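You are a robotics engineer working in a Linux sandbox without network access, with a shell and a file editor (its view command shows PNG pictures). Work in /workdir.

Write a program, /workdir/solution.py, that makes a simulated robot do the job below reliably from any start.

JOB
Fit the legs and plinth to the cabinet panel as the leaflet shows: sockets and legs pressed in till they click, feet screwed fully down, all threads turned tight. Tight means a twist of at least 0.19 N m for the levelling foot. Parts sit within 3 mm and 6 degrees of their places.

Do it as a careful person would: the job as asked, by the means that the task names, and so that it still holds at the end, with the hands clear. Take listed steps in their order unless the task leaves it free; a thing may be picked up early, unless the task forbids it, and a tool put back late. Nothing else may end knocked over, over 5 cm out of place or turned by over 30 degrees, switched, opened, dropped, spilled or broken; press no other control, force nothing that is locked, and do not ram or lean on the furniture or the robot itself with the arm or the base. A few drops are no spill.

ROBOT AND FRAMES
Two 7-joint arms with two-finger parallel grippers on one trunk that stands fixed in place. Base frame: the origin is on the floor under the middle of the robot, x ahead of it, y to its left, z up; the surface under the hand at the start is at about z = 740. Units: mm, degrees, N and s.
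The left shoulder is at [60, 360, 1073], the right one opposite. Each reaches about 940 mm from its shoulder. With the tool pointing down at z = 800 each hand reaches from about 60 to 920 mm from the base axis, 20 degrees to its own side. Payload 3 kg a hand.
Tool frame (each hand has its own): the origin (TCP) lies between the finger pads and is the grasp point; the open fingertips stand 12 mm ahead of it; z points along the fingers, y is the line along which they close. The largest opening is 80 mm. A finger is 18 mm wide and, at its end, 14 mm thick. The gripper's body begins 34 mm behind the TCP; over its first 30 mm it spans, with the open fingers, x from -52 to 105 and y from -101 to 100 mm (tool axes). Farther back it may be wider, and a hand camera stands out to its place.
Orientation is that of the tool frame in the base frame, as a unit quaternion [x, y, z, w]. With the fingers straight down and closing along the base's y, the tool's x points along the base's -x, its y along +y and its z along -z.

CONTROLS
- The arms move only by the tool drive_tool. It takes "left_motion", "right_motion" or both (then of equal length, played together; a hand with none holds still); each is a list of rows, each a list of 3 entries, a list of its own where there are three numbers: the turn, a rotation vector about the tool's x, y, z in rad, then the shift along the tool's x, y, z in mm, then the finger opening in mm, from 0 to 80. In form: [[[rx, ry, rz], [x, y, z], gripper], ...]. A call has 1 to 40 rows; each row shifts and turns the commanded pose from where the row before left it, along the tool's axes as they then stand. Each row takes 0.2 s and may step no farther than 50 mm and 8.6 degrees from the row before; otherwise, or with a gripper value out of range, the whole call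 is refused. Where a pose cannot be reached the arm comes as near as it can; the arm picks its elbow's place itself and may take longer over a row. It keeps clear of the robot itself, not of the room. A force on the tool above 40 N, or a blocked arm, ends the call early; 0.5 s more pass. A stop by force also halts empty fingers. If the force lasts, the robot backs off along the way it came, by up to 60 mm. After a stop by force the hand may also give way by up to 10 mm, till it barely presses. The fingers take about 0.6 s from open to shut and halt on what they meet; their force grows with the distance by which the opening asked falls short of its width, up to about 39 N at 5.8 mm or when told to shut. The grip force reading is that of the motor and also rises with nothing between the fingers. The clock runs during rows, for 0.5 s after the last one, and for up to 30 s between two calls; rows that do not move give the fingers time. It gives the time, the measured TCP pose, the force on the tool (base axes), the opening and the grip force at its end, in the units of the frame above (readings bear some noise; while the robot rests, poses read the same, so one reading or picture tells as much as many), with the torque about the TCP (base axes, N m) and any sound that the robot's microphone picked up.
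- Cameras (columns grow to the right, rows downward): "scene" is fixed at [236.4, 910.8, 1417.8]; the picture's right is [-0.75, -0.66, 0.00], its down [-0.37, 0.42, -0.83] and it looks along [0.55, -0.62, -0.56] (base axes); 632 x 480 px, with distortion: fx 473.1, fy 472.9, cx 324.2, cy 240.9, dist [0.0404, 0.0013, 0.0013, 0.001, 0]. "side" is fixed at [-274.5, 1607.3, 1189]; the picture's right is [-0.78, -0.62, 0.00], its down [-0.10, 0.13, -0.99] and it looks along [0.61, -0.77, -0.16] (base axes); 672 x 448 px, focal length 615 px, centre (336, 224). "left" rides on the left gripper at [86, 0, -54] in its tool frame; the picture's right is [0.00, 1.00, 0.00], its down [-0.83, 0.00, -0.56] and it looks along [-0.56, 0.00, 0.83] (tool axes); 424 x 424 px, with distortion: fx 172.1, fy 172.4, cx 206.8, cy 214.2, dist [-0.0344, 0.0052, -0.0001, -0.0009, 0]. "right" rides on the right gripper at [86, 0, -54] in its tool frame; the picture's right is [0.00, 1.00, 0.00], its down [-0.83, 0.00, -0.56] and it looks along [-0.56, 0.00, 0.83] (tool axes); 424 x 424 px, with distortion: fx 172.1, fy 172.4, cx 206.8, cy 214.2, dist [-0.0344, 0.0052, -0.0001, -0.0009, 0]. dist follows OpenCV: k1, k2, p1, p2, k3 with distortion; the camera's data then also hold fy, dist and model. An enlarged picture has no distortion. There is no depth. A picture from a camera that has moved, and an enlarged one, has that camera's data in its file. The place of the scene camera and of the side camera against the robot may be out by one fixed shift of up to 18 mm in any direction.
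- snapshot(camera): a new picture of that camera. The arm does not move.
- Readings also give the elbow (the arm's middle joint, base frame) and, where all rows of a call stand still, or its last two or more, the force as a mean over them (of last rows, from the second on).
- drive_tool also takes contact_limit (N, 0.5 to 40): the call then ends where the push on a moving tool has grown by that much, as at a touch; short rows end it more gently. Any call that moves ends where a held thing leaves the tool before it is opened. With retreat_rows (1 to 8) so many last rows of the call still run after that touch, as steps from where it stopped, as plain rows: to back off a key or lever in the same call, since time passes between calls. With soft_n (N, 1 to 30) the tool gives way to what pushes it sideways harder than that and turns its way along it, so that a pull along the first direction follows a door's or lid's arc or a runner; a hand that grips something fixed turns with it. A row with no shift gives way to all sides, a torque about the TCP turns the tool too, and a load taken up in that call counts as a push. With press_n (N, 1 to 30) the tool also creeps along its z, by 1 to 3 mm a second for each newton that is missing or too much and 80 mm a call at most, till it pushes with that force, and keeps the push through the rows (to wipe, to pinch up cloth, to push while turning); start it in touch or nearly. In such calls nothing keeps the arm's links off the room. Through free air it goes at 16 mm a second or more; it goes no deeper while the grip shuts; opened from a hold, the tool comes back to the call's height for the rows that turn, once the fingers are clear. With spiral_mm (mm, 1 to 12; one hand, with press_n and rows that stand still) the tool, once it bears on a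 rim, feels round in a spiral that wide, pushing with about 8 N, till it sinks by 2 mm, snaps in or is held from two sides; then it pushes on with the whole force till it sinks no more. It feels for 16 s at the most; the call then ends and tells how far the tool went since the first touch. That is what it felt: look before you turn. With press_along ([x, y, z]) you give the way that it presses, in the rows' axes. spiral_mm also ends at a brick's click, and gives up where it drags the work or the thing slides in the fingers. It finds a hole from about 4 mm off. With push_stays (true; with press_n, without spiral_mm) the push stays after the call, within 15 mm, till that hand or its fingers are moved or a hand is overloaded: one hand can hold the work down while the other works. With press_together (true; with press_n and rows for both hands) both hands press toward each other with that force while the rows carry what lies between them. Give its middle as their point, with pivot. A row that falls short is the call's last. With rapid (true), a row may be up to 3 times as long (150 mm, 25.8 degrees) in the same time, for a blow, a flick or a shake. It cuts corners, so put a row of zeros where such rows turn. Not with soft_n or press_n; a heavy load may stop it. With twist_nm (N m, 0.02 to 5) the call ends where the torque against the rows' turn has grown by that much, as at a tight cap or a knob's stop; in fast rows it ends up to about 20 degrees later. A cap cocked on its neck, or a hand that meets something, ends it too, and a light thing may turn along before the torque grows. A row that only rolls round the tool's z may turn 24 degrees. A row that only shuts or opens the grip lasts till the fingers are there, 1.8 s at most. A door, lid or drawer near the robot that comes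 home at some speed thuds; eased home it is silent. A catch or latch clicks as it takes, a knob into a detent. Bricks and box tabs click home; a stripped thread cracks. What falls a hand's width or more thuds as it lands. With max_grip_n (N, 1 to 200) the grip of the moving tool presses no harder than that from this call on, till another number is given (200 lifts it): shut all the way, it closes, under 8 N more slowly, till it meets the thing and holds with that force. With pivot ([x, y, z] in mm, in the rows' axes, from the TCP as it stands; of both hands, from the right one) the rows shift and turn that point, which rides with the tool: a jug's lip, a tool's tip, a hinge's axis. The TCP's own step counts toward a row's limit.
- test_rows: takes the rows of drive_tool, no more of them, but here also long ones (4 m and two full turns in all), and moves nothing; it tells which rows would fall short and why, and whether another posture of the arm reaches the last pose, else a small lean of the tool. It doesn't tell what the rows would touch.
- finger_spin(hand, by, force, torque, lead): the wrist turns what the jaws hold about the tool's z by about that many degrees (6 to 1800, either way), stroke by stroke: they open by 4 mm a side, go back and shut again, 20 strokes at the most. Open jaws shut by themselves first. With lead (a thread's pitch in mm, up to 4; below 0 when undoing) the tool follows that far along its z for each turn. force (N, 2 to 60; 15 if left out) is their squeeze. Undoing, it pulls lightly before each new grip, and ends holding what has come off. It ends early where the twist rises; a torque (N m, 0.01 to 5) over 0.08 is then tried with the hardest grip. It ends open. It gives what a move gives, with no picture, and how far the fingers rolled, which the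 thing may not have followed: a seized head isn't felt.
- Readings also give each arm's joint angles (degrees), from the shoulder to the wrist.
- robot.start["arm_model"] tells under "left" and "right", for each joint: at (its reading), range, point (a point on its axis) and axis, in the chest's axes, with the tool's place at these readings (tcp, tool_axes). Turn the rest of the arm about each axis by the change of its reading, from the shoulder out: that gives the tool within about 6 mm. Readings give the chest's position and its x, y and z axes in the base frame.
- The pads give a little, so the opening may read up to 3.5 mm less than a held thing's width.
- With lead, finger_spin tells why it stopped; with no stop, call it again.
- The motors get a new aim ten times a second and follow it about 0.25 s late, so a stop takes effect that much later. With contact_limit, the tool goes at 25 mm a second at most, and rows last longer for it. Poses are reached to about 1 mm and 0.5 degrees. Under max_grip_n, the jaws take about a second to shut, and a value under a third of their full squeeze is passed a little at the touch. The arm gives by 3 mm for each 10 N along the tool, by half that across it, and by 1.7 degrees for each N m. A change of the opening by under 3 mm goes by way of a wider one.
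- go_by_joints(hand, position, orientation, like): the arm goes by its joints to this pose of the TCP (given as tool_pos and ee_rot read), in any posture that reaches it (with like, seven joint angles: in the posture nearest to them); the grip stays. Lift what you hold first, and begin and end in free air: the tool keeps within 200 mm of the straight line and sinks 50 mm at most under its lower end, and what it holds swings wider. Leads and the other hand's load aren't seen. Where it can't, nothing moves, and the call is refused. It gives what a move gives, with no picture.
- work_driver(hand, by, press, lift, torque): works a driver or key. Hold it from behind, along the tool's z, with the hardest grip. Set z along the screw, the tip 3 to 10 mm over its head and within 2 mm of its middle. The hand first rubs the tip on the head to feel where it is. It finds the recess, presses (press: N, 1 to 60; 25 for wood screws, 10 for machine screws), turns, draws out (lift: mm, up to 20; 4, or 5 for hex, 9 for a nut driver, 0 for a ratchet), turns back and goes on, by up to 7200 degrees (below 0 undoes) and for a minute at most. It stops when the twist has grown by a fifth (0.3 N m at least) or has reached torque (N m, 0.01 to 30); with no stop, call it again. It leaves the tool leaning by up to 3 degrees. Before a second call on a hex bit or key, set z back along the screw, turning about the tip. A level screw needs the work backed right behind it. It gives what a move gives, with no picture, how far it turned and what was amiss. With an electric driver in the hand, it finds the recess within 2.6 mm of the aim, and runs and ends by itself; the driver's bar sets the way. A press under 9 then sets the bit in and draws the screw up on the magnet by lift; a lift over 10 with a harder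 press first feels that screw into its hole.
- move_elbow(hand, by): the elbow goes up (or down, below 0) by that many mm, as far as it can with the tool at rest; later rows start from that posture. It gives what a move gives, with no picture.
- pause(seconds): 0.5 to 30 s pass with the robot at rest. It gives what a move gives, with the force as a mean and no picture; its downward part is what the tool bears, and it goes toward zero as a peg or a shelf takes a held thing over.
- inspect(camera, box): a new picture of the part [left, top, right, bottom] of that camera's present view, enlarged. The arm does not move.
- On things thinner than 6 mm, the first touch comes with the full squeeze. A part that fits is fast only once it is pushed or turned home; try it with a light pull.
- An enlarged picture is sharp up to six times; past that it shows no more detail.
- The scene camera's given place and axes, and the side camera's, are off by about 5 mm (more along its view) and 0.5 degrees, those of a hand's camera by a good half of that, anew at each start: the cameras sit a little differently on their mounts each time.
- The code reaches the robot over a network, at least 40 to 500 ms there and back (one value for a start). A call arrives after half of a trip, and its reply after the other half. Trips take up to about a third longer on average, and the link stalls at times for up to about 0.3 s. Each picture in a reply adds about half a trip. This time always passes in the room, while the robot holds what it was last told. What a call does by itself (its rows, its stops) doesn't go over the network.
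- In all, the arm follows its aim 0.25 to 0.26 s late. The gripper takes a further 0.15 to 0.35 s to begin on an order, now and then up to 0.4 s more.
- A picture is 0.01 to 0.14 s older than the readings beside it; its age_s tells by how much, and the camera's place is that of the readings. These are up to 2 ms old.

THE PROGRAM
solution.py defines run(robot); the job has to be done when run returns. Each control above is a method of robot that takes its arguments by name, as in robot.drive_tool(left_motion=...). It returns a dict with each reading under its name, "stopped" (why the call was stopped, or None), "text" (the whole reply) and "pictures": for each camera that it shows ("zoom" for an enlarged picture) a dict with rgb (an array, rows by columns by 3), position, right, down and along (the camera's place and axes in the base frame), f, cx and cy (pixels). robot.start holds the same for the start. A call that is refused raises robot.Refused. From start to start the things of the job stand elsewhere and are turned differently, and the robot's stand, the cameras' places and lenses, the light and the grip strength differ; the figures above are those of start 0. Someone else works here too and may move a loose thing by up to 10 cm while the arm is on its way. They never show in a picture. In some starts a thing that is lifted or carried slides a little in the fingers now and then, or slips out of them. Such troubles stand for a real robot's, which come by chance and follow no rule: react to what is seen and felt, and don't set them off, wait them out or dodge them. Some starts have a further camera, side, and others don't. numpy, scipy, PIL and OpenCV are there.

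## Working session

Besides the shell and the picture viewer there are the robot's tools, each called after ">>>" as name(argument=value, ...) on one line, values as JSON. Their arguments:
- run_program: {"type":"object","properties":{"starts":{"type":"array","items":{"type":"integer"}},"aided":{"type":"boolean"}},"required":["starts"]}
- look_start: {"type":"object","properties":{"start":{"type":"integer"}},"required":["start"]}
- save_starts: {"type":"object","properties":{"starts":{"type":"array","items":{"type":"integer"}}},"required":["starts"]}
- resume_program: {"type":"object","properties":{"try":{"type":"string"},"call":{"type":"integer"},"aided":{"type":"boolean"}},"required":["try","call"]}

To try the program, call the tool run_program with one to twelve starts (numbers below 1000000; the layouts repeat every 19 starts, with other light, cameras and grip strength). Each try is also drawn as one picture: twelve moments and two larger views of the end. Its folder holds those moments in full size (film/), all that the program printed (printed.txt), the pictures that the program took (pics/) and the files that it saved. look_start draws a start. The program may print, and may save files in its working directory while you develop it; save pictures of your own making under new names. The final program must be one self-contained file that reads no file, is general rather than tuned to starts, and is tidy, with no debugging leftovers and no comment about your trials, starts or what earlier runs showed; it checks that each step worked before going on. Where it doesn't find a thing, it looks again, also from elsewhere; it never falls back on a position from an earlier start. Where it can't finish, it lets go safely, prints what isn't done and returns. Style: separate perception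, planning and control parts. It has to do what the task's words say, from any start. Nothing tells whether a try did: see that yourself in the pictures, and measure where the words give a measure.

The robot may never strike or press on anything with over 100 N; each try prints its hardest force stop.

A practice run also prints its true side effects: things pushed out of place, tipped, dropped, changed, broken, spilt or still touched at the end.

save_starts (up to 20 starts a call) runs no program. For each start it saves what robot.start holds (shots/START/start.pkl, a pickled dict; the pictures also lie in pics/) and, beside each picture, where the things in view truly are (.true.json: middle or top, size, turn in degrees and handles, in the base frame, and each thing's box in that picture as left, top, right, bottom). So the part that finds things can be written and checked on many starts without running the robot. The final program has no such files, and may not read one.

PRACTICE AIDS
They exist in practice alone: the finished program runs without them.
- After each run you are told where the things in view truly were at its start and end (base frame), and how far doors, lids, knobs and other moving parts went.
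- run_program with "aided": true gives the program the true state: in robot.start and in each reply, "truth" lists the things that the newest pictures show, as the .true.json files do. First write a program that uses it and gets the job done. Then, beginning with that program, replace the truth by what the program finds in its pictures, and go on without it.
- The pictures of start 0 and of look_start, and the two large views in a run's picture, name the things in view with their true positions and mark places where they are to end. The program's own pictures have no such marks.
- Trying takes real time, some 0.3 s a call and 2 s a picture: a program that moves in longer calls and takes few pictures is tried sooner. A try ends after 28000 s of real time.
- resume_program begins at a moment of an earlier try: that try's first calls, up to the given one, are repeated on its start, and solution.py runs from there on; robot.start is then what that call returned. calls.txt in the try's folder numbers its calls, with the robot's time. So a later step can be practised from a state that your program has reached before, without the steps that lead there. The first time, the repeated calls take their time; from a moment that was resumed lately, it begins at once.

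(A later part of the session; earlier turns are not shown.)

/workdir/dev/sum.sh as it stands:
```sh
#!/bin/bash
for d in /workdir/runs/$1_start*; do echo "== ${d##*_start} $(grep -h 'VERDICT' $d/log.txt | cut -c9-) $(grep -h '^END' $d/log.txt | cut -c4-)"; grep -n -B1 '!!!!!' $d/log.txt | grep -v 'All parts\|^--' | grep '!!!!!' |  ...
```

```bash
cd /workdir && ls && dev/sum.sh 027 2>&1 | head -120
```

```text
dev
pics
runs
shots
solution.py
start0
== 0 socket:4 1.7 tube:4 0.9 clip:2 1.1 foot:4 1.0 cabinet_plinth:1 1.6 clip yaws [2, 1]  call 499 clock 1534.6 cpu 141
== 107 socket:4 1.4 tube:4 1.4 clip:2 791.1 foot:4 294.7 cabinet_plinth:1 452.4 clip yaws [113, 0]  call 456 clock 1161.9 cpu 265
66:!!!!! moving the panel: the clip is not where it was expected
238:!!!!! leg 3: the fingers did not close on the leg
295:!!!!! leg 1: the leg slipped out of the fingers
441:!!!!! clip 4: no clip can be brought within reach
449:!!!!! clip 4: no clip can be brought within reach
455:!!!!! clip 4: no clip can be brought within reach
461:!!!!! clip 4: no clip can be brought within reach
467:!!!!! clip 4: no clip can be brought within reach
473:!!!!! clip 4: no clip can be brought within reach
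475:!!!!! Not done: clip 4, foot 3, foot 1, foot 4, foot 2, the plinth
== 118 socket:4 1.2 tube:4 1.1 clip:2 0.6 foot:4 2.1 cabinet_plinth:1 0.9 clip yaws [0, 0]  call 480 clock 1428.3 cpu 149
345:!!!!! foot 1: the foot is not where it was expected
== 119 socket:4 1.7 tube:4 1.6 clip:2 1.8 foot:4 1.7 cabinet_plinth:1 1.3 clip yaws [0, 1]  call 498 clock 1503.1 cpu 135
== 121 socket:4 1.6 tube:4 1.6 clip:2 274.4 foot:4 305.5 cabinet_plinth:1 313.7 clip yaws [-30, -19]  call 479 clock 1346.5 cpu 456
278:!!!!! clip 3: the clip slipped out of the fingers
309:!!!!! clip 3: a clip is not in sight
339:!!!!! clip 3: a clip is not in sight
371:!!!!! clip 3: a clip is not in sight
401:!!!!! clip 3: a clip is not in sight
431:!!!!! clip 3: a clip is not in sight
434:!!!!! Not done: clip 3, clip 4, foot 3, foot 1, foot 4, foot 2, the plinth
== 122 socket:4 0.8 tube:4 0.8 clip:2 1.7 foot:4 1.5 cabinet_plinth:1 1.0 clip yaws [-1, 0]  call 478 clock 1459.2 cpu 129
== 123 socket:4 0.8 tube:4 1.5 clip:2 1.4 foot:4 2.5 cabinet_plinth:1 1.9 clip yaws [-1, -1]  call 525 clock 1599.7 cpu 151
163:!!!!! socket 3: the socket slipped out of the fingers
== 9 socket:4 0.7 tube:4 0.6 clip:2 1.2 foot:4 1.2 cabinet_plinth:1 0.8 clip yaws [0, 0]  call 471 clock 1449.4 cpu 132
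```

```bash
cd /workdir && wc dev/src/* dev/hooks.py && cat dev/src/a_base.py
```

```text
   277   1337  11099 dev/src/a_base.py
   497   3238  25761 dev/src/b_perc.py
   540   3344  26712 dev/src/c_plan.py
   143    664   6667 dev/src/d_ctrl.py
   630   2985  28945 dev/src/e_job.py
   134    944   8035 dev/hooks.py
  2221  12512 107219 total
"""Fit sockets, legs, clips, levelling feet and the plinth to the cabinet panel.

Lengths are in mm, angles in degrees, forces in N; places are in the robot's base frame.
"""
import functools
import itertools
from dataclasses import dataclass

import cv2
import numpy as np
from scipy import optimize, special
from scipy.spatial.transform import Rotation

UP = np.array([0.0, 0.0, 1.0])


class Failure(Exception):
    """A step that could not be done."""


# ======================================================================================
# Geometry
# ======================================================================================

def wrap(angle, period=360.0):
    return (angle + period / 2) % period - period / 2


def heading(yaw):
    return np.array([np.cos(np.radians(yaw)), np.sin(np.radians(yaw)), 0.0])


def bearing(vector):
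    return float(np.degrees(np.arctan2(vector[1], vector[0])))


def turn(vector):
    """Rotation matrix of a rotation vector given in degrees."""
    return Rotation.from_rotvec(np.asarray(vector, float), degrees=True).as_matrix()


def swing(start, end):
    """The least rotation vector, in degrees, that takes one direction into the other."""
    axis = np.cross(start, end)
    size = np.linalg.norm(axis)
    return axis / max(size, 1e-9) * np.degrees(np.arctan2(size, np.dot(start, end)))


def apart(a, b):
    """Horizontal distance of two points."""
    return float(np.hypot(a[0] - b[0], a[1] - b[1]))


class Pose:
    """A rigid frame: origin p, axes in the columns of R."""

    def __init__(self, p=(0, 0, 0), R=None):
        self.p = np.array(p, float)
        self.R = np.eye(3) if R is None else np.array(R, float)

    @staticmethod
    def level(p, yaw=0.0):
        return Pose(p, turn(UP * yaw))

    def __mul__(self, other):
        return Pose(self(other.p), self.R @ other.R)

    def __call__(self, points):
        return np.asarray(points, float) @ self.R.T + self.p

    def inverse(self):
        return Pose(-self.R.T @ self.p, self.R.T)

    def shifted(self, shift):
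        return Pose(self.p + shift, self.R)

    def raised(self, height):
        return self.shifted(UP * height)

    def turned(self, vector):
        return Pose(self.p, turn(vector) @ self.R)

    def angle_to(self, other):
        return float(np.degrees(Rotation.from_matrix(self.R.T @ other.R).magnitude()))

    @property
    def yaw(self):
        return bearing(self.R[:, 0])

    @property
    def tilt(self):
        return float(np.degrees(np.arccos(np.clip(self.R[2, 2], -1, 1))))


class Box:
    def __init__(self, low, high):
        self.low, self.high = np.array(low, float), np.array(high, float)

    def shifted(self, shift):
        return Box(self.low + shift, self.high + shift)

    def distance(self, points):
        gap = np.maximum(self.low - points, points - self.high)
        return np.linalg.norm(np.maximum(gap, 0), axis=-1) + np.minimum(gap.max(-1), 0)

    def hides(self, points, eye):
        way = eye - points
        way = np.where(abs(way) < 1e-9, 1e-9, way)
        a, b = (self.low + 0.1 - points) / way, (self.high - 0.1 - points) / way
        return np.maximum(np.minimum(a, b).max(1), 0) < np.minimum(np.maximum(a, b).min(1), 1)

    def edges(self, eye):
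        corners = list(itertools.product(*zip(self.low, self.high)))
        return [np.array([a, b]) for a, b in itertools.combinations(corners, 2)
                if np.count_nonzero(np.subtract(a, b)) == 1]

    def surface(self, step):
        axes = [np.linspace(a, b, int(np.ceil((b - a) / step)) + 1) for a, b in zip(self.low, self.high)]
        points = np.stack(np.meshgrid(*axes), -1).reshape(-1, 3)
        return points[self.distance(points) > -1e-6]


class Cylinder:
    def __init__(self, radius, bottom, top, xy=(0, 0)):
        self.radius, self.bottom, self.top = radius, bottom, top
        self.centre = np.array([*xy, 0], float)

    def shifted(self, shift):
        return Cylinder(self.radius, self.bottom + shift[2], self.top + shift[2], (self.centre + shift)[:2])

    def distance(self, points):
        q = points - self.centre
        gap = np.stack([np.hypot(q[..., 0], q[..., 1]) - self.radius,
                        np.maximum(self.bottom - q[..., 2], q[..., 2] - self.top)], -1)
        return np.linalg.norm(np.maximum(gap, 0), axis=-1) + np.minimum(gap.max(-1), 0)

    def hides(self, points, eye):
        q, way = points - self.centre, eye - points
        a = (way[:, :2] ** 2).sum(1) + 1e-9
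        b = (q[:, :2] * way[:, :2]).sum(1)
        root = b * b - a * ((q[:, :2] ** 2).sum(1) - (self.radius - 0.2) ** 2)
        half = np.sqrt(np.maximum(root, 0))
        rise = np.where(abs(way[:, 2]) < 1e-9, 1e-9, way[:, 2])
        low, high = (self.bottom + 0.1 - q[:, 2]) / rise, (self.top - 0.1 - q[:, 2]) / rise
        enter = np.maximum(np.maximum((-b - half) / a, np.minimum(low, high)), 0)
        leave = np.minimum(np.minimum((-b + half) / a, np.maximum(low, high)), 1)
        return (root > 0) & (enter < leave)

    def edges(self, eye):
        lines = [circle(self.radius, z) + self.centre for z in (self.bottom, self.top)]
        way = eye - self.centre
        if np.hypot(way[0], way[1]) > self.radius * 1.3:
            spread = np.degrees(np.arccos(self.radius / np.hypot(way[0], way[1])))
            for side in (-1, 1):
                flank = self.centre + self.radius * heading(bearing(way) + side * spread)
                lines.append(np.array([flank + UP * self.bottom, flank + UP * self.top]))
        return lines

    def surface(self, step):
        heights = np.linspace(self.bottom, self.top, int(np.ceil((self.top - self.bottom) / step)) + 1)
        count = int(np.ceil(2 * np.pi * self.radius / step)) + 3
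        return np.vstack([circle(self.radius, z, count) for z in heights]) + self.centre


def circle(radius, z, count=48):
    angles = np.linspace(0, 2 * np.pi, count + 1)
    return np.stack([radius * np.cos(angles), radius * np.sin(angles), np.full(count + 1, float(z))], 1)


def rectangle(x, y, z):
    return np.array([[-x, -y, z], [x, -y, z], [x, y, z], [-x, y, z], [-x, -y, z]], float)


def block(x, y, bottom, top):
    return Box((-x, -y, bottom), (x, y, top))


class Shape:
    """A part as solids and further edge lines, with the origin in the middle of its top.

    Pegs are out of sight while the part is in a rack, in the hand or in its place; whole includes them.
    """

    def __init__(self, name, solids, lines=(), period=0.0, pegs=()):
        self.name, self.solids, self.lines, self.period = name, solids, list(lines), period
        self.whole = Shape(name, solids + pegs, lines, period) if pegs else self
        self.points = np.vstack([solid.surface(15) for solid in solids] + self.lines)
        self.radius = float(np.hypot(self.points[:, 0], self.points[:, 1]).max())

    def distance(self, points):
        return np.min([solid.distance(points) for solid in self.solids], 0)

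    def hides(self, points, eye):
        hidden = np.zeros(len(points), bool)
        for solid in self.solids:
            hidden |= solid.hides(points, eye)
        return hidden

    def surface(self, step):
        return np.vstack([solid.surface(step) for solid in self.solids])

    def outline(self, eye, step):
        """Points and directions along the edges that can be seen from eye."""
        points, tangents = [], []
        for line in self.lines + [edge for solid in self.solids for edge in solid.edges(eye)]:
            pieces = np.diff(line, axis=0)
            lengths = np.linalg.norm(pieces, axis=1)
            ends = np.cumsum(lengths)
            count = max(1, int(ends[-1] / step))
            along = (np.arange(count) + 0.5) * ends[-1] / count
            piece = np.searchsorted(ends, along)
            direction = pieces[piece] / lengths[piece, None]
            points.append(line[piece + 1] - direction * (ends[piece] - along)[:, None])
            tangents.append(direction)
        points, tangents = np.vstack(points), np.vstack(tangents)
        seen = ~self.hides(points, eye)
        return points[seen], tangents[seen]


# ======================================================================================
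# The kit
# ======================================================================================

TABLE = 740.0
PANEL_THICKNESS = 18.0
PEG_SPACING = 16.0
STATIONS = np.array([[-105.0, -80, 0], [105, -80, 0], [-105, 62, 0], [105, 62, 0]])
HOLES = np.array([station + [side * PEG_SPACING, 0, 0] for station in STATIONS for side in (-1, 1)])

PANEL = Shape("panel", [block(150, 120, -PANEL_THICKNESS, 0)], period=360)
HOLE = Shape("hole", [], [circle(5.05, 0)])
HOLE_PAIR = Shape("hole pair", [], [circle(5.25, 0) + [side * PEG_SPACING, 0, 0] for side in (-1, 1)], period=180)
SOCKET = Shape("socket", [block(17, 17, -25, 0), block(26.5, 26.5, -29.5, -25.2)], [rectangle(12.8, 12.8, 0)],
               period=90, pegs=[Cylinder(4.8, -41, -29.5, (side * PEG_SPACING, 0)) for side in (-1, 1)])
LEG_PEG = Shape("peg", [block(11, 11, -123, -103)])
LEG = Shape("leg", [Cylinder(10.8, -30, -3), Cylinder(16, -103, -30.5)], [circle(8.3, 0)], pegs=LEG_PEG.solids)
CLIP = Shape("clip", [Cylinder(20.3, -18, 0), Box((20, -1.8, -18), (34.6, 1.8, 0)),
                      Box((34.6, -9.5, -18), (36.5, 9.5, 0))], [circle(17.2, 0)], period=360)
FOOT = Shape("foot", [Cylinder(26.3, -10.5, 0), Cylinder(15.5, -44, -10.5)])
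BRACKETS = [Box((x - 12.2, 6, -114), (x + 12.2, 12, -89)) for x in (-105, 105)]
PLINTH = Shape("plinth", [block(150, 6, -140, 0)] + BRACKETS, period=360)
PLINTH_OFFSET = 105.0
CLIP_REACH = 36.5
KIT = {SOCKET: 4, LEG: 4, CLIP: 2, FOOT: 4, PLINTH: 1}


@dataclass(frozen=True)
class Spec:
    """How a part is handled.

    Heights (lying: as it is laid out; seated: over the panel) are those of its top. The grasp that fits it is
    depth below the top, where it is width wide; pinches are other (depth, width) by which it can be moved.
    rests: (tilt at which it lies on the table, least and greatest tilt from which it comes to lie so).
    """
    length: float
    lying: float
    seated: float
    depth: float
    width: float
    opening: float
    hover: float
    pinches: tuple = ()
    rests: tuple = ((0, 0, 1),)


SPECS = {
    SOCKET: Spec(length=41, lying=48, seated=30.2, depth=4, width=33, opening=56, hover=70,
                 pinches=((7, 33), (27.3, 53)), rests=((0, 0, 4), (25, 4, 40), (112, 88, 125), (180, 170, 180))),
    LEG: Spec(length=123, lying=128, seated=133, depth=16, width=21, opening=44, hover=75,
              pinches=((45, 32), (66, 32), (90, 32)), rests=((0, 0, 1), (90, 85, 95))),
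    CLIP: Spec(length=18, lying=18, seated=48, depth=0, width=40.5, opening=60, hover=50,
               pinches=((9, 40.5),), rests=((0, 0, 30), (90, 88, 92))),
    FOOT: Spec(length=44, lying=44, seated=149.5, depth=6, width=53, opening=74, hover=50,
               pinches=((6, 53), (30, 31)), rests=((0, 0, 10), (72, 55, 100), (180, 170, 180))),
    PLINTH: Spec(length=140, lying=146, seated=140, depth=16, width=11.5, opening=50, hover=30),
}
```

```bash
cd /workdir && cat dev/src/b_perc.py
```

```text
# ======================================================================================
# Perception
# ======================================================================================

def fingers(width):
    """What the fingers and the palm hide from the hand's camera, in the tool frame."""
    half = width / 2
    solids = [Box((-60, -110, -90), (36, 110, -32))]
    for side in (-1, 1):
        for reach, thick, back, front in ((11, 17, -14, 14), (15, 34, -36, -8)):
            inner, outer = sorted((side * (half - 1.5), side * (half + thick)))
            solids.append(Box((-reach, inner, back), (reach, outer, front)))
    return Shape("fingers", solids)


class View:
    """One picture of a hand's camera; mount corrects the camera's given place."""

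    def __init__(self, picture, tool, width, mount=None):
        self.rgb = np.asarray(picture["rgb"], np.float32)
        u, _, v = np.linalg.svd(np.array([picture["right"], picture["down"], picture["along"]], float).T)
        self.given = Pose(picture["position"], u @ v)
        self.camera = self.given * (mount or Pose())
        self.focal = np.array([picture["f"], picture.get("fy", picture["f"])], float)
        self.centre = np.array([picture["cx"], picture["cy"]], float)
        self.dist = np.array(picture.get("dist", np.zeros(5)), float)
        self.screens = [(fingers(width), tool)]
        self.light = self.rgb.mean(2)
        self.linear = cv2.GaussianBlur((self.rgb / 255) ** 2.2, (0, 0), 0.8)
        self.warmth = np.log((self.rgb[..., 0] + 10) / (self.rgb[..., 2] + 10))
        self._fields = {}

    def project(self, points, camera=None):
        q = (camera or self.camera).inverse()(points)
        depth = np.maximum(q[..., 2], 1e-3)
        x, y = np.clip(q[..., 0] / depth, -2.5, 2.5), np.clip(q[..., 1] / depth, -2.5, 2.5)
        k1, k2, p1, p2, k3 = self.dist
        r = x * x + y * y
        gain = 1 + r * (k1 + r * (k2 + r * k3))
        return np.stack([x * gain + 2 * p1 * x * y + p2 * (r + 2 * x * x),
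                         y * gain + p1 * (r + 2 * y * y) + 2 * p2 * x * y], -1) * self.focal + self.centre

    def pixel_size(self, point):
        return max(self.camera.inverse()(point)[2], 20.0) / self.focal[0]

    def sees(self, points, margin=3):
        flat = points.reshape(-1, 3)
        pixels = self.project(flat)
        seen = ((pixels > margin) & (pixels < np.array(self.light.shape[::-1]) - 1 - margin)).all(1)
        for shape, pose in self.screens:
            local = pose.inverse()
            seen[seen] = ~shape.hides(local(flat[seen]), local(self.camera.p))
        return seen.reshape(points.shape[:-1])

    def grain(self, blur):
        """Edge strength and direction of every pixel, as a vector of twice the edge's angle."""
        blur = round(max(blur, 0.7), 1)
        if blur not in self._fields:
            xx = yy = xy = 0.0
            for channel in (np.log(self.light + 20), self.warmth * 0.7):
                gy, gx = np.gradient(cv2.GaussianBlur(channel, (0, 0), blur) * blur)
                xx, yy, xy = xx + gx * gx, yy + gy * gy, xy + gx * gy
            size = np.sqrt(xx + yy) + 1e-6
            self._fields[blur] = np.dstack([xx - yy, 2 * xy]) / (size * (size + 0.04))[..., None]
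        return self._fields[blur]


def sample(image, pixels):
    pixels = pixels.astype(np.float32)
    return cv2.remap(image, pixels[..., 0], pixels[..., 1], cv2.INTER_LINEAR)


def project_outline(shape, pose, view, step):
    """The part's visible edge points (its own frame), their pixels and the normals there."""
    points, tangents = shape.outline(pose.inverse()(view.camera.p), step)
    seen = view.sees(pose(points))
    points, tangents = points[seen], tangents[seen]
    pixels = view.project(pose(points))
    along = view.project(pose(points + tangents)) - pixels
    length = np.linalg.norm(along, axis=1)
    keep = length > 0.15 / view.pixel_size(pose.p)
    return points[keep], pixels[keep], along[keep, ::-1] * [-1, 1] / length[keep, None]


def search(shape, pose, views, shifts, yaws, step):
    """The pose, among those shifted and turned so, whose outline lies best on the pictures' edges."""
    best, best_score = pose, -np.inf
    for yaw in yaws:
        turned = pose.turned(UP * yaw)
        total, count = np.zeros(len(shifts)), 1
        for view in views:
            points, _, normals = project_outline(shape, turned, view, max(2.0, 2 * step))
            if len(points):
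                pixels = view.project(turned(points)[None] + shifts[:, None])
                grain = sample(view.grain(0.55 * step / view.pixel_size(pose.p)), pixels)
                total += (grain[..., 0] @ (normals[:, 0] ** 2 - normals[:, 1] ** 2)
                          + grain[..., 1] @ (2 * normals[:, 0] * normals[:, 1]))
                count += len(points)
        if total.max() / count > best_score:
            best, best_score = turned.shifted(shifts[total.argmax()]), total.max() / count
    return best, best_score


def nearest_edges(view, pixels, normals, reach):
    """Offset (pixels, along the normal) and weight of the clearest edge near each pixel."""
    steps = np.arange(-np.ceil(reach) - 2, np.ceil(reach) + 2.01, 0.5)
    line = pixels[:, None] + steps[None, :, None] * normals[:, None]
    profile = sum(sample(view.linear, line + side * normals[:, None, ::-1] * [-1, 1]) for side in (-1, 0, 1)) / 3
    slope = np.linalg.norm(profile[:, 2:] - profile[:, :-2], axis=2)
    slope /= np.linalg.norm(profile, axis=2).mean(1, keepdims=True) + 0.025
    left, middle, right, steps = slope[:, :-2], slope[:, 1:-1], slope[:, 2:], steps[2:-2]
    peak = (middle >= left) & (middle > right) & (abs(steps) <= reach)
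    choice = (peak * np.sqrt(middle) * np.exp(-(steps / reach) ** 2)).argmax(1)
    rows = np.arange(len(pixels))
    a, b, c = left[rows, choice], middle[rows, choice], right[rows, choice]
    offset = steps[choice] + 0.25 * (a - c) / np.minimum(a - 2 * b + c, -1e-9) * peak[rows, choice]
    return offset, peak[rows, choice] * b * b / (b * b + 0.05 ** 2)


def refine(shape, pose, views, freedom, reaches=(1.5, 1.0, 0.6, 0.6)):
    """Pull the outline onto the edges. freedom: expected errors of x, y, z and of the turns about them."""
    freedom = np.array(freedom, float)
    start, change, quality = pose, np.zeros(6), 0.0
    for reach in reaches:
        rows, offsets, weights, scales = [], [], [], []
        for view in views:
            size = view.pixel_size(pose.p)
            points, pixels, normals = project_outline(shape, pose, view, max(1.0, 2 * size))
            if len(points) == 0:
                continue
            offset, weight = nearest_edges(view, pixels, normals, max(reach / size, 1.5))
            moves = [pose.shifted(axis * 0.1) for axis in np.eye(3)] + [pose.turned(axis * 0.1) for axis in np.eye(3)]
            rows.append(np.stack([((view.project(m(points)) - pixels) * normals).sum(1) * 10 for m in moves], 1))
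            offsets.append(offset)
            weights.append(weight)
            scales.append(np.full(len(points), max(0.5 * reach / size, 0.8)))
        if not rows:
            return pose, 0.0
        rows, offsets, weights, scales = np.vstack(rows) * freedom, *map(np.concatenate, (offsets, weights, scales))
        step = np.zeros(6)
        for _ in range(5):
            agreement = weights / (1 + ((offsets - rows @ step) / scales) ** 2) ** 2
            weighted = rows * (agreement / scales ** 2 * 0.3)[:, None]
            step = np.linalg.solve(weighted.T @ rows + np.eye(6), weighted.T @ offsets - change)
        change += step
        pose = start.shifted((change * freedom)[:3]).turned((change * freedom)[3:])
        quality = float(agreement.mean())
    return pose, quality


def steps(reach, step):
    return np.arange(-np.ceil(reach / step), np.ceil(reach / step) + 1) * step


def grid(reach, step):
    return np.stack(np.meshgrid(steps(reach, step), steps(reach, step), [0.0]), -1).reshape(-1, 3)


def locate(shape, guess, views, reach=6.0, spin=0.0):
    """Pose and quality (0 to 1) of a level part within reach mm and spin degrees of the guess."""
    pose, step, freedom = guess, max(1.0, reach / 12), (3, 3, 0, 0, 0, 5 if spin else 0)
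    while step > 0.4:
        yaw_step = np.degrees(1.5 * step / shape.radius)
        pose, _ = search(shape, pose, views, grid(reach, step), steps(spin, yaw_step), max(step, 0.7))
        reach, spin, step = 1.5 * step, min(spin, 1.2 * yaw_step), step / 2
    return refine(shape, pose, views, freedom)


def locate_held(shape, guess, view):
    """Pose and quality of a part in the fingers, which may have slid down or swung."""
    spin = 2 if shape.period else 0
    held, held_score = search(shape, guess, [view], grid(2, 0.5), (0,), 0.7)
    slides = np.vstack([grid(1, 0.5) - UP * drop for drop in np.arange(2, 16, 0.5)])
    slid, slid_score = search(shape, guess, [view], slides, (0,), 0.7)
    if slid_score > 1.1 * held_score:
        fit = refine(shape, slid, [view], (0.5, 0.5, 2, 1.5, 1.5, spin))
    else:
        fit = refine(shape, held, [view], (1.5, 1.5, 0.6, 1, 1, spin))
    if fit[1] < 0.45:
        slides = np.vstack([grid(1, 1) - UP * drop for drop in np.arange(0, 24, 1.5)])
        swung, _ = max((search(shape, guess.turned(tilt), [view], slides, (0,), 1.5) for tilt in grid(14, 2)),
                       key=lambda found: found[1])
        wide = refine(shape, swung, [view], (0.7, 0.7, 2, 2, 2, spin), (2.5, 1.5, 1, 0.6))
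        fit = wide if wide[1] > fit[1] + 0.1 else fit
    return (spun_by_peg(fit[0], view), fit[1]) if shape is LEG else fit


def spun_by_peg(leg, view):
    """The leg's pose, turned about its axis if its square peg clearly shows that."""
    view.screens.append((LEG, leg))
    spins = np.arange(-45, 45)
    scores = [search(LEG_PEG, leg * Pose.level((0, 0, 0), spin), [view], grid(1, 0.5), (0,), 0.7)[1] for spin in spins]
    spin = spins[np.argmax(scores)]
    return leg * Pose.level((0, 0, 0), spin) if abs(spin) > 2 and max(scores) > np.median(scores) + 0.4 else leg


def locate_board(guess, view):
    """Pose and quality of the plinth, which may have slid or swung in its own plane."""
    shifts = grid(16, 1)[:, [0, 2, 1]] @ guess.R.T
    swings = [guess.turned(guess.R[:, 1] * angle) for angle in steps(8, 1)]
    pose, _ = max((search(PLINTH, swung, [view], shifts, (0,), 1.2) for swung in swings), key=lambda fit: fit[1])
    return refine(PLINTH, pose, [view], (3, 0, 3, 0, 3, 0), (4, 2.5, 1.5, 1, 1))


def is_seated(pose, seat):
    return np.linalg.norm(pose.p - seat.p) < 3 and pose.angle_to(seat) < 1.5


class Plan:
    """A level grid over the table, onto which pictures are laid."""

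    def __init__(self, low, high, step):
        self.step = step
        self.xy = np.stack(np.meshgrid(np.arange(low[0], high[0], step), np.arange(low[1], high[1], step),
                                       indexing="ij"), -1)

    def lay(self, view, image, z):
        points = np.dstack([self.xy, np.full(self.xy.shape[:2], z)])
        return sample(image, view.project(points)), view.sees(points)

    def ring(self, image, inner, outer):
        radius = np.hypot(*np.meshgrid(steps(outer, self.step), steps(outer, self.step)))
        kernel = ((radius >= inner) & (radius <= outer)).astype(np.float32)
        return cv2.filter2D(image.astype(np.float32), -1, kernel / kernel.sum())

    def peaks(self, score, floor, spacing, most):
        score, found = score.copy(), []
        while len(found) < most and score.max() > floor:
            xy = self.xy.reshape(-1, 2)[score.argmax()]
            found.append(xy)
            score[np.linalg.norm(self.xy - xy, axis=2) < spacing] = floor
        return found


def find_panel(views, low, high, top):
    """The panel by its pattern of holes; the yellow tape tells its front from its back."""
    plan = Plan(low, high, 1.5)
    total, count = 0.0, 0.5
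    for view in views:
        light, seen = plan.lay(view, np.log(view.light + 10), top)
        around = cv2.morphologyEx(light, cv2.MORPH_OPEN, np.ones((3, 3)))
        rim = np.min([np.roll(around, np.round(heading(a)[:2] * 6.5).astype(int), (0, 1))
                      for a in range(0, 360, 45)], 0)
        total, count = total + np.clip(rim - plan.ring(light, 0, 3), 0, 1) * seen, count + seen
    spots = np.array(plan.peaks(total / count, 0.15, 12, 30)).reshape(-1, 2)
    best, best_score = None, 4.0
    for (a, b), (i, j) in itertools.product(itertools.permutations(spots, 2), ((0, 3), (4, 7), (0, 4), (3, 7))):
        if abs(apart(a, b) - apart(HOLES[i], HOLES[j])) < 7:
            pose = Pose.level((*(a + b) / 2, top), bearing(b - a) - bearing(HOLES[j] - HOLES[i]))
            pose = pose * Pose(-(HOLES[i] + HOLES[j]) / 2)
            gaps = np.linalg.norm(pose(HOLES)[:, None, :2] - spots, axis=2).min(1)
            score = np.exp(-(gaps / 6) ** 2).sum()
            if score > best_score:
                best, best_score = pose, score
    if best is None:
        return None
    flipped = best * Pose.level((0, STATIONS[0, 1] + STATIONS[2, 1], 0), 180)
    return max((best, flipped), key=lambda pose: tape_contrast(pose, views))


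def tape_contrast(panel, views):
    strips = np.array([[(u, v, 0) for u in np.linspace(-140, 140, 29)] for v in (112.0, 92.0)])
    contrasts = [0.0]
    for view in views:
        colour = sample(view.rgb, view.project(panel(strips)))
        yellow = np.log(colour + 10) @ [-1, 2, -1]
        contrasts += list((yellow[0] - yellow[1])[view.sees(panel(strips)).all(0)])
    return float(np.median(contrasts))


def sight_holes(panel, views, reach):
    """(view, hole, pixel) for every hole that shows clearly."""
    sightings = []
    for view, station in itertools.product(views, STATIONS):
        if not view.sees(panel(station + rectangle(PEG_SPACING + 7, 7, 0))).all():
            continue
        pair, _ = locate(HOLE_PAIR, panel * Pose(station), [view], reach)
        for offset in np.array([[-PEG_SPACING, 0, 0], [PEG_SPACING, 0, 0]]):
            hole, quality = refine(HOLE, pair * Pose(offset), [view], (3, 3, 0, 0, 0, 0))
            if quality > 0.4:
                sightings.append((view, station + offset, view.project(hole.p)))
    return sightings


def calibrate(panel, sightings, panel_doubt):
    """How the camera really sits on the hand, the panel's pose, and the error left (mm)."""
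    def unpack(x):
        return Pose(x[:3], turn(x[3:6])), panel.shifted(x[6:9]).turned(UP * x[9])

    def misses(x):
        mount, pose = unpack(x)
        return np.array([(view.project(pose(hole), view.given * mount) - pixel) * view.pixel_size(pose(hole))
                         for view, hole, pixel in sightings])

    spread = np.r_[4, 4, 4, 0.5, 0.5, 0.5, panel_doubt, panel_doubt, 0.1, panel_doubt / 2]
    x = optimize.least_squares(lambda x: np.r_[misses(x).ravel() / 0.2, x / spread], np.zeros(10), loss="soft_l1").x
    return (*unpack(x), float(np.median(np.linalg.norm(misses(x), axis=1))))


SIGNATURES = {
    SOCKET: (-25, (0, 24), [(39, 46)]),
    LEG: (0, (0, 8), [(15, 22)]),
    CLIP: (0, (16.5, 21), [(0, 12), (25, 30)]),
    FOOT: (0, (0, 22), [(30, 36)]),
}


def grey_spots(shape, top, views, low, high):
    """Places where the pictures agree on a grey patch of the part's size against the warm wood."""
    level, patch, surrounds = SIGNATURES[shape]
    plan = Plan(np.subtract(low, 50), np.add(high, 50), 2.0)
    total, count = 0.0, 0.5
    for view in views:
        warmth, seen = plan.lay(view, view.warmth, top + level)
        contrast = np.min([plan.ring(warmth, *ring) for ring in surrounds], 0) - plan.ring(warmth, *patch)
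        seen = plan.ring(seen, *surrounds[-1]) > 0.97
        total, count = total + np.tanh(contrast / 0.25) * seen, count + seen
    inside = ((plan.xy >= low) & (plan.xy <= high)).all(2)
    return plan.peaks(total / count * inside, 0.1, 25, 12)


def next_in_row(spots):
    """The places that carry on a row of spots; a part there may stand against a background that is not wood."""
    places = [2 * b - a for a, b in itertools.permutations(spots[:6], 2) if 60 < apart(a, b) < 100]
    return [place for place in places if all(apart(place, spot) > 8 for spot in spots)]


def find_parts(tops, views, low, high):
    """(shape, pose) of the parts between low and high, the clearest first; tops gives each shape's height."""
    candidates = []
    for shape, top in tops.items():
        spots = grey_spots(shape, top, views, low, high)
        for xy in spots + (next_in_row(spots) if shape in (SOCKET, LEG) else []):
            pose = Pose((*xy, top))
            near = sorted((view for view in views if view.sees(pose(circle(25, 0, 8))).all()),
                          key=lambda view: apart(view.camera.p, xy))[:3]
            if shape.period:
                pose, _ = search(shape, pose, near, grid(4, 2), np.arange(0, shape.period, 8.0), 2.0)
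            scores = []
            for view in near:
                single, _ = search(shape, pose, [view], grid(7, 1), (0,), 1.0)
                scores.append(search(shape, single, [view], grid(1, 0.5), (-4, 0, 4) if shape.period else (0,), 1.0))
            if scores:
                fit = Pose(np.mean([found.p for found, _ in scores], 0), pose.R)
                candidates.append((shape, fit, sum(score for _, score in scores) / (len(scores) + 0.3)))
    parts = []
    for shape, pose, quality in sorted(candidates, key=lambda candidate: -candidate[2]):
        if quality > 0.26 and all(apart(pose.p, other.p) > 35 for _, other in parts):
            parts.append((shape, pose))
    return parts


def find_plinth(views, low, high, top):
    """The upright plinth by its green face; its y axis points to the side that bears the brackets."""
    face = [(x, 6, z) for x in (-140, -60, 0, 60, 140) for z in (-8, -50, -132)]
    around = ([(x, 6, z) for x in (-162, 162) for z in (-10, -70, -130)]
              + [(x, y, z) for x in (-130, 0, 130) for y, z in ((-4, 0), (19, -146))])
    signs = np.r_[np.ones(len(face)), -np.ones(len(around))]
    plan = Plan(low, high, 8.0)
    places = np.dstack([plan.xy, np.full(plan.xy.shape[:2], top)]).reshape(-1, 1, 3)
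    greens = [cv2.GaussianBlur(np.clip(np.log((v.rgb[..., 1] + 10) / (v.rgb[..., 0] + 10)) / 0.08 + 0.3, 0, 1), (0, 0), 2)
              for v in views]
    best, best_score = None, 0.4 * len(face)
    for yaw in range(-180, 180, 6):
        pose = Pose.level((0, 0, 0), yaw)
        score = np.zeros(len(places))
        for view, green in zip(views, greens):
            facing = (view.camera.p - places[:, 0]) @ pose.R[:, 1] > 30
            if facing.any():
                score[facing] += sample(green, view.project(places[facing] + pose(face + around))) @ signs
        if score.max() > best_score:
            best, best_score = pose.shifted(places[score.argmax(), 0]), score.max()
    if best is None:
        return None
    pose, _ = locate(PLINTH, best, views, 12, 8)
    spots = np.array([[(x, 9, z) for x in (-112, -98, 98, 112)] for z in (-98, -65)], float)
    shades = [sample(view.light, view.project(pose(spots))) for view in views
              if pose.inverse()(view.camera.p)[1] > 80]
    darker = [bracket / board for shade in shades for bracket, board in shade.T if bracket * board > 0]
    return pose.turned(UP * 180) if darker and np.median(darker) > 0.85 else pose


def silhouettes(view, placed):
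    """The pixels that these (shape, pose) cover, with a small margin."""
    mask = np.zeros(view.light.shape, np.uint8)
    for shape, pose in placed:
        for solid in shape.whole.solids:
            hull = cv2.convexHull(view.project(pose(solid.surface(12))).astype(np.int32))
            cv2.fillConvexPoly(mask, hull, 1)
            cv2.polylines(mask, [hull], True, 1, int(np.clip(5 / view.pixel_size(pose.p), 3, 20)))
    return mask > 0


def part_colour(view, shape):
    """For every pixel, from 0 to 1: is it as grey (and, but for a clip, as dark) as the part?"""
    warmth, wood = cv2.GaussianBlur(view.warmth, (0, 0), 1), np.percentile(view.warmth, 85)
    if shape is CLIP:
        return special.expit((wood - 0.2 - warmth) / 0.03) * (view.rgb[..., 0] < 250)
    shade = np.log(view.light / np.percentile(view.light, 70) + 0.02)
    return special.expit((wood - 0.2 - warmth - 0.1 * np.maximum(shade + 0.5, -1)) / 0.03) * special.expit(-(shade + 0.2) / 0.05)


def strays(shape, views, low, high, height):
    """Places where the pictures show the part's colour and no known thing accounts for it."""
    plan = Plan(low, high, 3.0)
    colours = [(part_colour(view, shape), silhouettes(view, view.screens)) for view in views]
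    scores = []
    for z in (height + 14, height + 32):
        total, count = 0.0, 0.0
        for view, (colour, known) in zip(views, colours):
            free, seen = plan.lay(view, (~known).astype(np.float32), z)
            total = total + plan.lay(view, colour.astype(np.float32), z)[0] * free * seen
            count = count + free * seen
        scores.append(plan.ring(total, 0, 20) / (plan.ring(count, 0, 20) + 0.7))
    return [np.array([*xy, height + 20]) for xy in plan.peaks(np.max(scores, 0), 0.12, 60, 4)]


class Tumbled:
    """Finds the pose of a part that lies anyhow: first within its coloured patch in each view, then by edges."""

    def __init__(self, shape, views, floor):
        self.shape, self.views, self.floor = shape.whole, views, floor
        self.rests = [rest[0] for rest in SPECS[shape].rests]
        self.random = np.random.default_rng(0)
        self.middle = -UP * SPECS[shape].length / 2
        skin = self.shape.surface(7)
        skin = skin[self.shape.distance(skin) > -0.1]
        self.skin = skin[self.random.permutation(len(skin))[:160]] - self.middle
        self.maps = []
        for view in views:
            known = silhouettes(view, view.screens)
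            coloured = (part_colour(view, shape) > 0.5) & ~known
            gap = cv2.distanceTransform((~coloured).astype(np.uint8), cv2.DIST_L2, 3) * view.pixel_size(view.camera.p - UP * 280)
            self.maps.append(np.sqrt(1 + np.minimum(gap, np.where(known, 2, 40))).astype(np.float32) - 1)

    def misfit(self, places, turns):
        points = places[:, None] + self.skin @ turns.transpose(0, 2, 1)
        outside = sum(cv2.remap(gaps, *np.moveaxis(view.project(points).astype(np.float32), 2, 0), cv2.INTER_LINEAR,
                                borderMode=cv2.BORDER_CONSTANT, borderValue=1.5).mean(1)
                      for view, gaps in zip(self.views, self.maps))
        return outside / len(self.views) + 0.05 * np.maximum(self.floor(points) - points[..., 2] - 1, 0).max(1)

    def attitudes(self, tilt):
        if tilt is None:
            return Rotation.random(6000, self.random).as_matrix()
        yaws, spins = self.random.uniform(0, 360, (2, 1500))
        if self.shape.period == 90:
            spins -= spins % 90
        return Rotation.from_euler("ZXZ", np.stack([yaws, np.full_like(yaws, tilt), spins], 1), degrees=True).as_matrix()

    def coarse(self, near, tilt=None):
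        """The poses, of this tilt or of any, that lie best within the coloured patches."""
        turns = self.attitudes(tilt)
        places = near + self.random.normal(0, 18, (len(turns), 3)) * [1, 1, 0]
        points = places[:, None] + self.skin @ turns.transpose(0, 2, 1)
        places[:, 2] += (self.floor(points) - points[..., 2]).max(1)
        best = np.argsort(self.misfit(places, turns))[:len(turns) // 100]
        places, turns, tries = places[best], turns[best], 24
        freedom = [0.7, 0.7, 0.7, 2, 2, 2] if tilt is None else [0.7, 0.7, 0.3, 0, 0, 2]
        for spread in np.geomspace(8, 0.5, 16):
            change = self.random.normal(0, spread, (len(best), tries, 6)) * freedom * (np.arange(tries) > 0)[:, None]
            moved = (places[:, None] + change[..., :3]).reshape(-1, 3)
            turned = turn(change[..., 3:].reshape(-1, 3)) @ np.repeat(turns, tries, 0)
            chosen = self.misfit(moved, turned).reshape(-1, tries).argmin(1) + np.arange(len(best)) * tries
            places, turns = moved[chosen], turned[chosen]
        poses = []
        for index in np.argsort(self.misfit(places, turns)):
            pose = Pose(places[index], turns[index]) * Pose(-self.middle)
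            if all(self.differ(pose, other) for other in poses):
                poses.append(pose)
        return poses[:8 if tilt is None else 3]

    def differ(self, a, b):
        spin = abs(wrap((a.inverse() * b).yaw, self.shape.period)) if self.shape.period else 0
        return spin > 15 or np.linalg.norm(a.p - b.p) > 6 or a.R[:, 2] @ b.R[:, 2] < np.cos(np.radians(10))

    def rated(self, pose):
        edges = search(self.shape, pose, self.views, np.zeros((1, 3)), (0,), 1.0)[1]
        return edges - 0.5 * self.misfit(pose(self.middle)[None], pose.R[None])[0]

    def fitted(self, pose, reaches):
        return refine(self.shape, pose, self.views, (4, 4, 4, 6, 6, 6), reaches)[0]

    def find(self, near):
        """The part's pose and how well it fits (0 to 1); the ways in which it can rest are tried first."""
        found = []
        for tilts in (self.rests, [None], [None]):
            starts = [pose for tilt in tilts for pose in self.coarse(near, tilt)]
            pose = max((self.fitted(pose, (4, 3, 2, 1.5, 1)) for pose in starts), key=self.rated)
            spins = {SOCKET.whole: (0, 90), LEG.whole: range(0, 90, 3)}.get(self.shape, (0,))
            pose = max((pose * Pose.level((0, 0, 0), spin) for spin in spins), key=self.rated)
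            found.append(self.fitted(pose, (1, 0.6)))
            if self.rated(found[-1]) > 0.42:
                break
        pose = max(found, key=self.rated)
        return pose, self.rated(pose)
```

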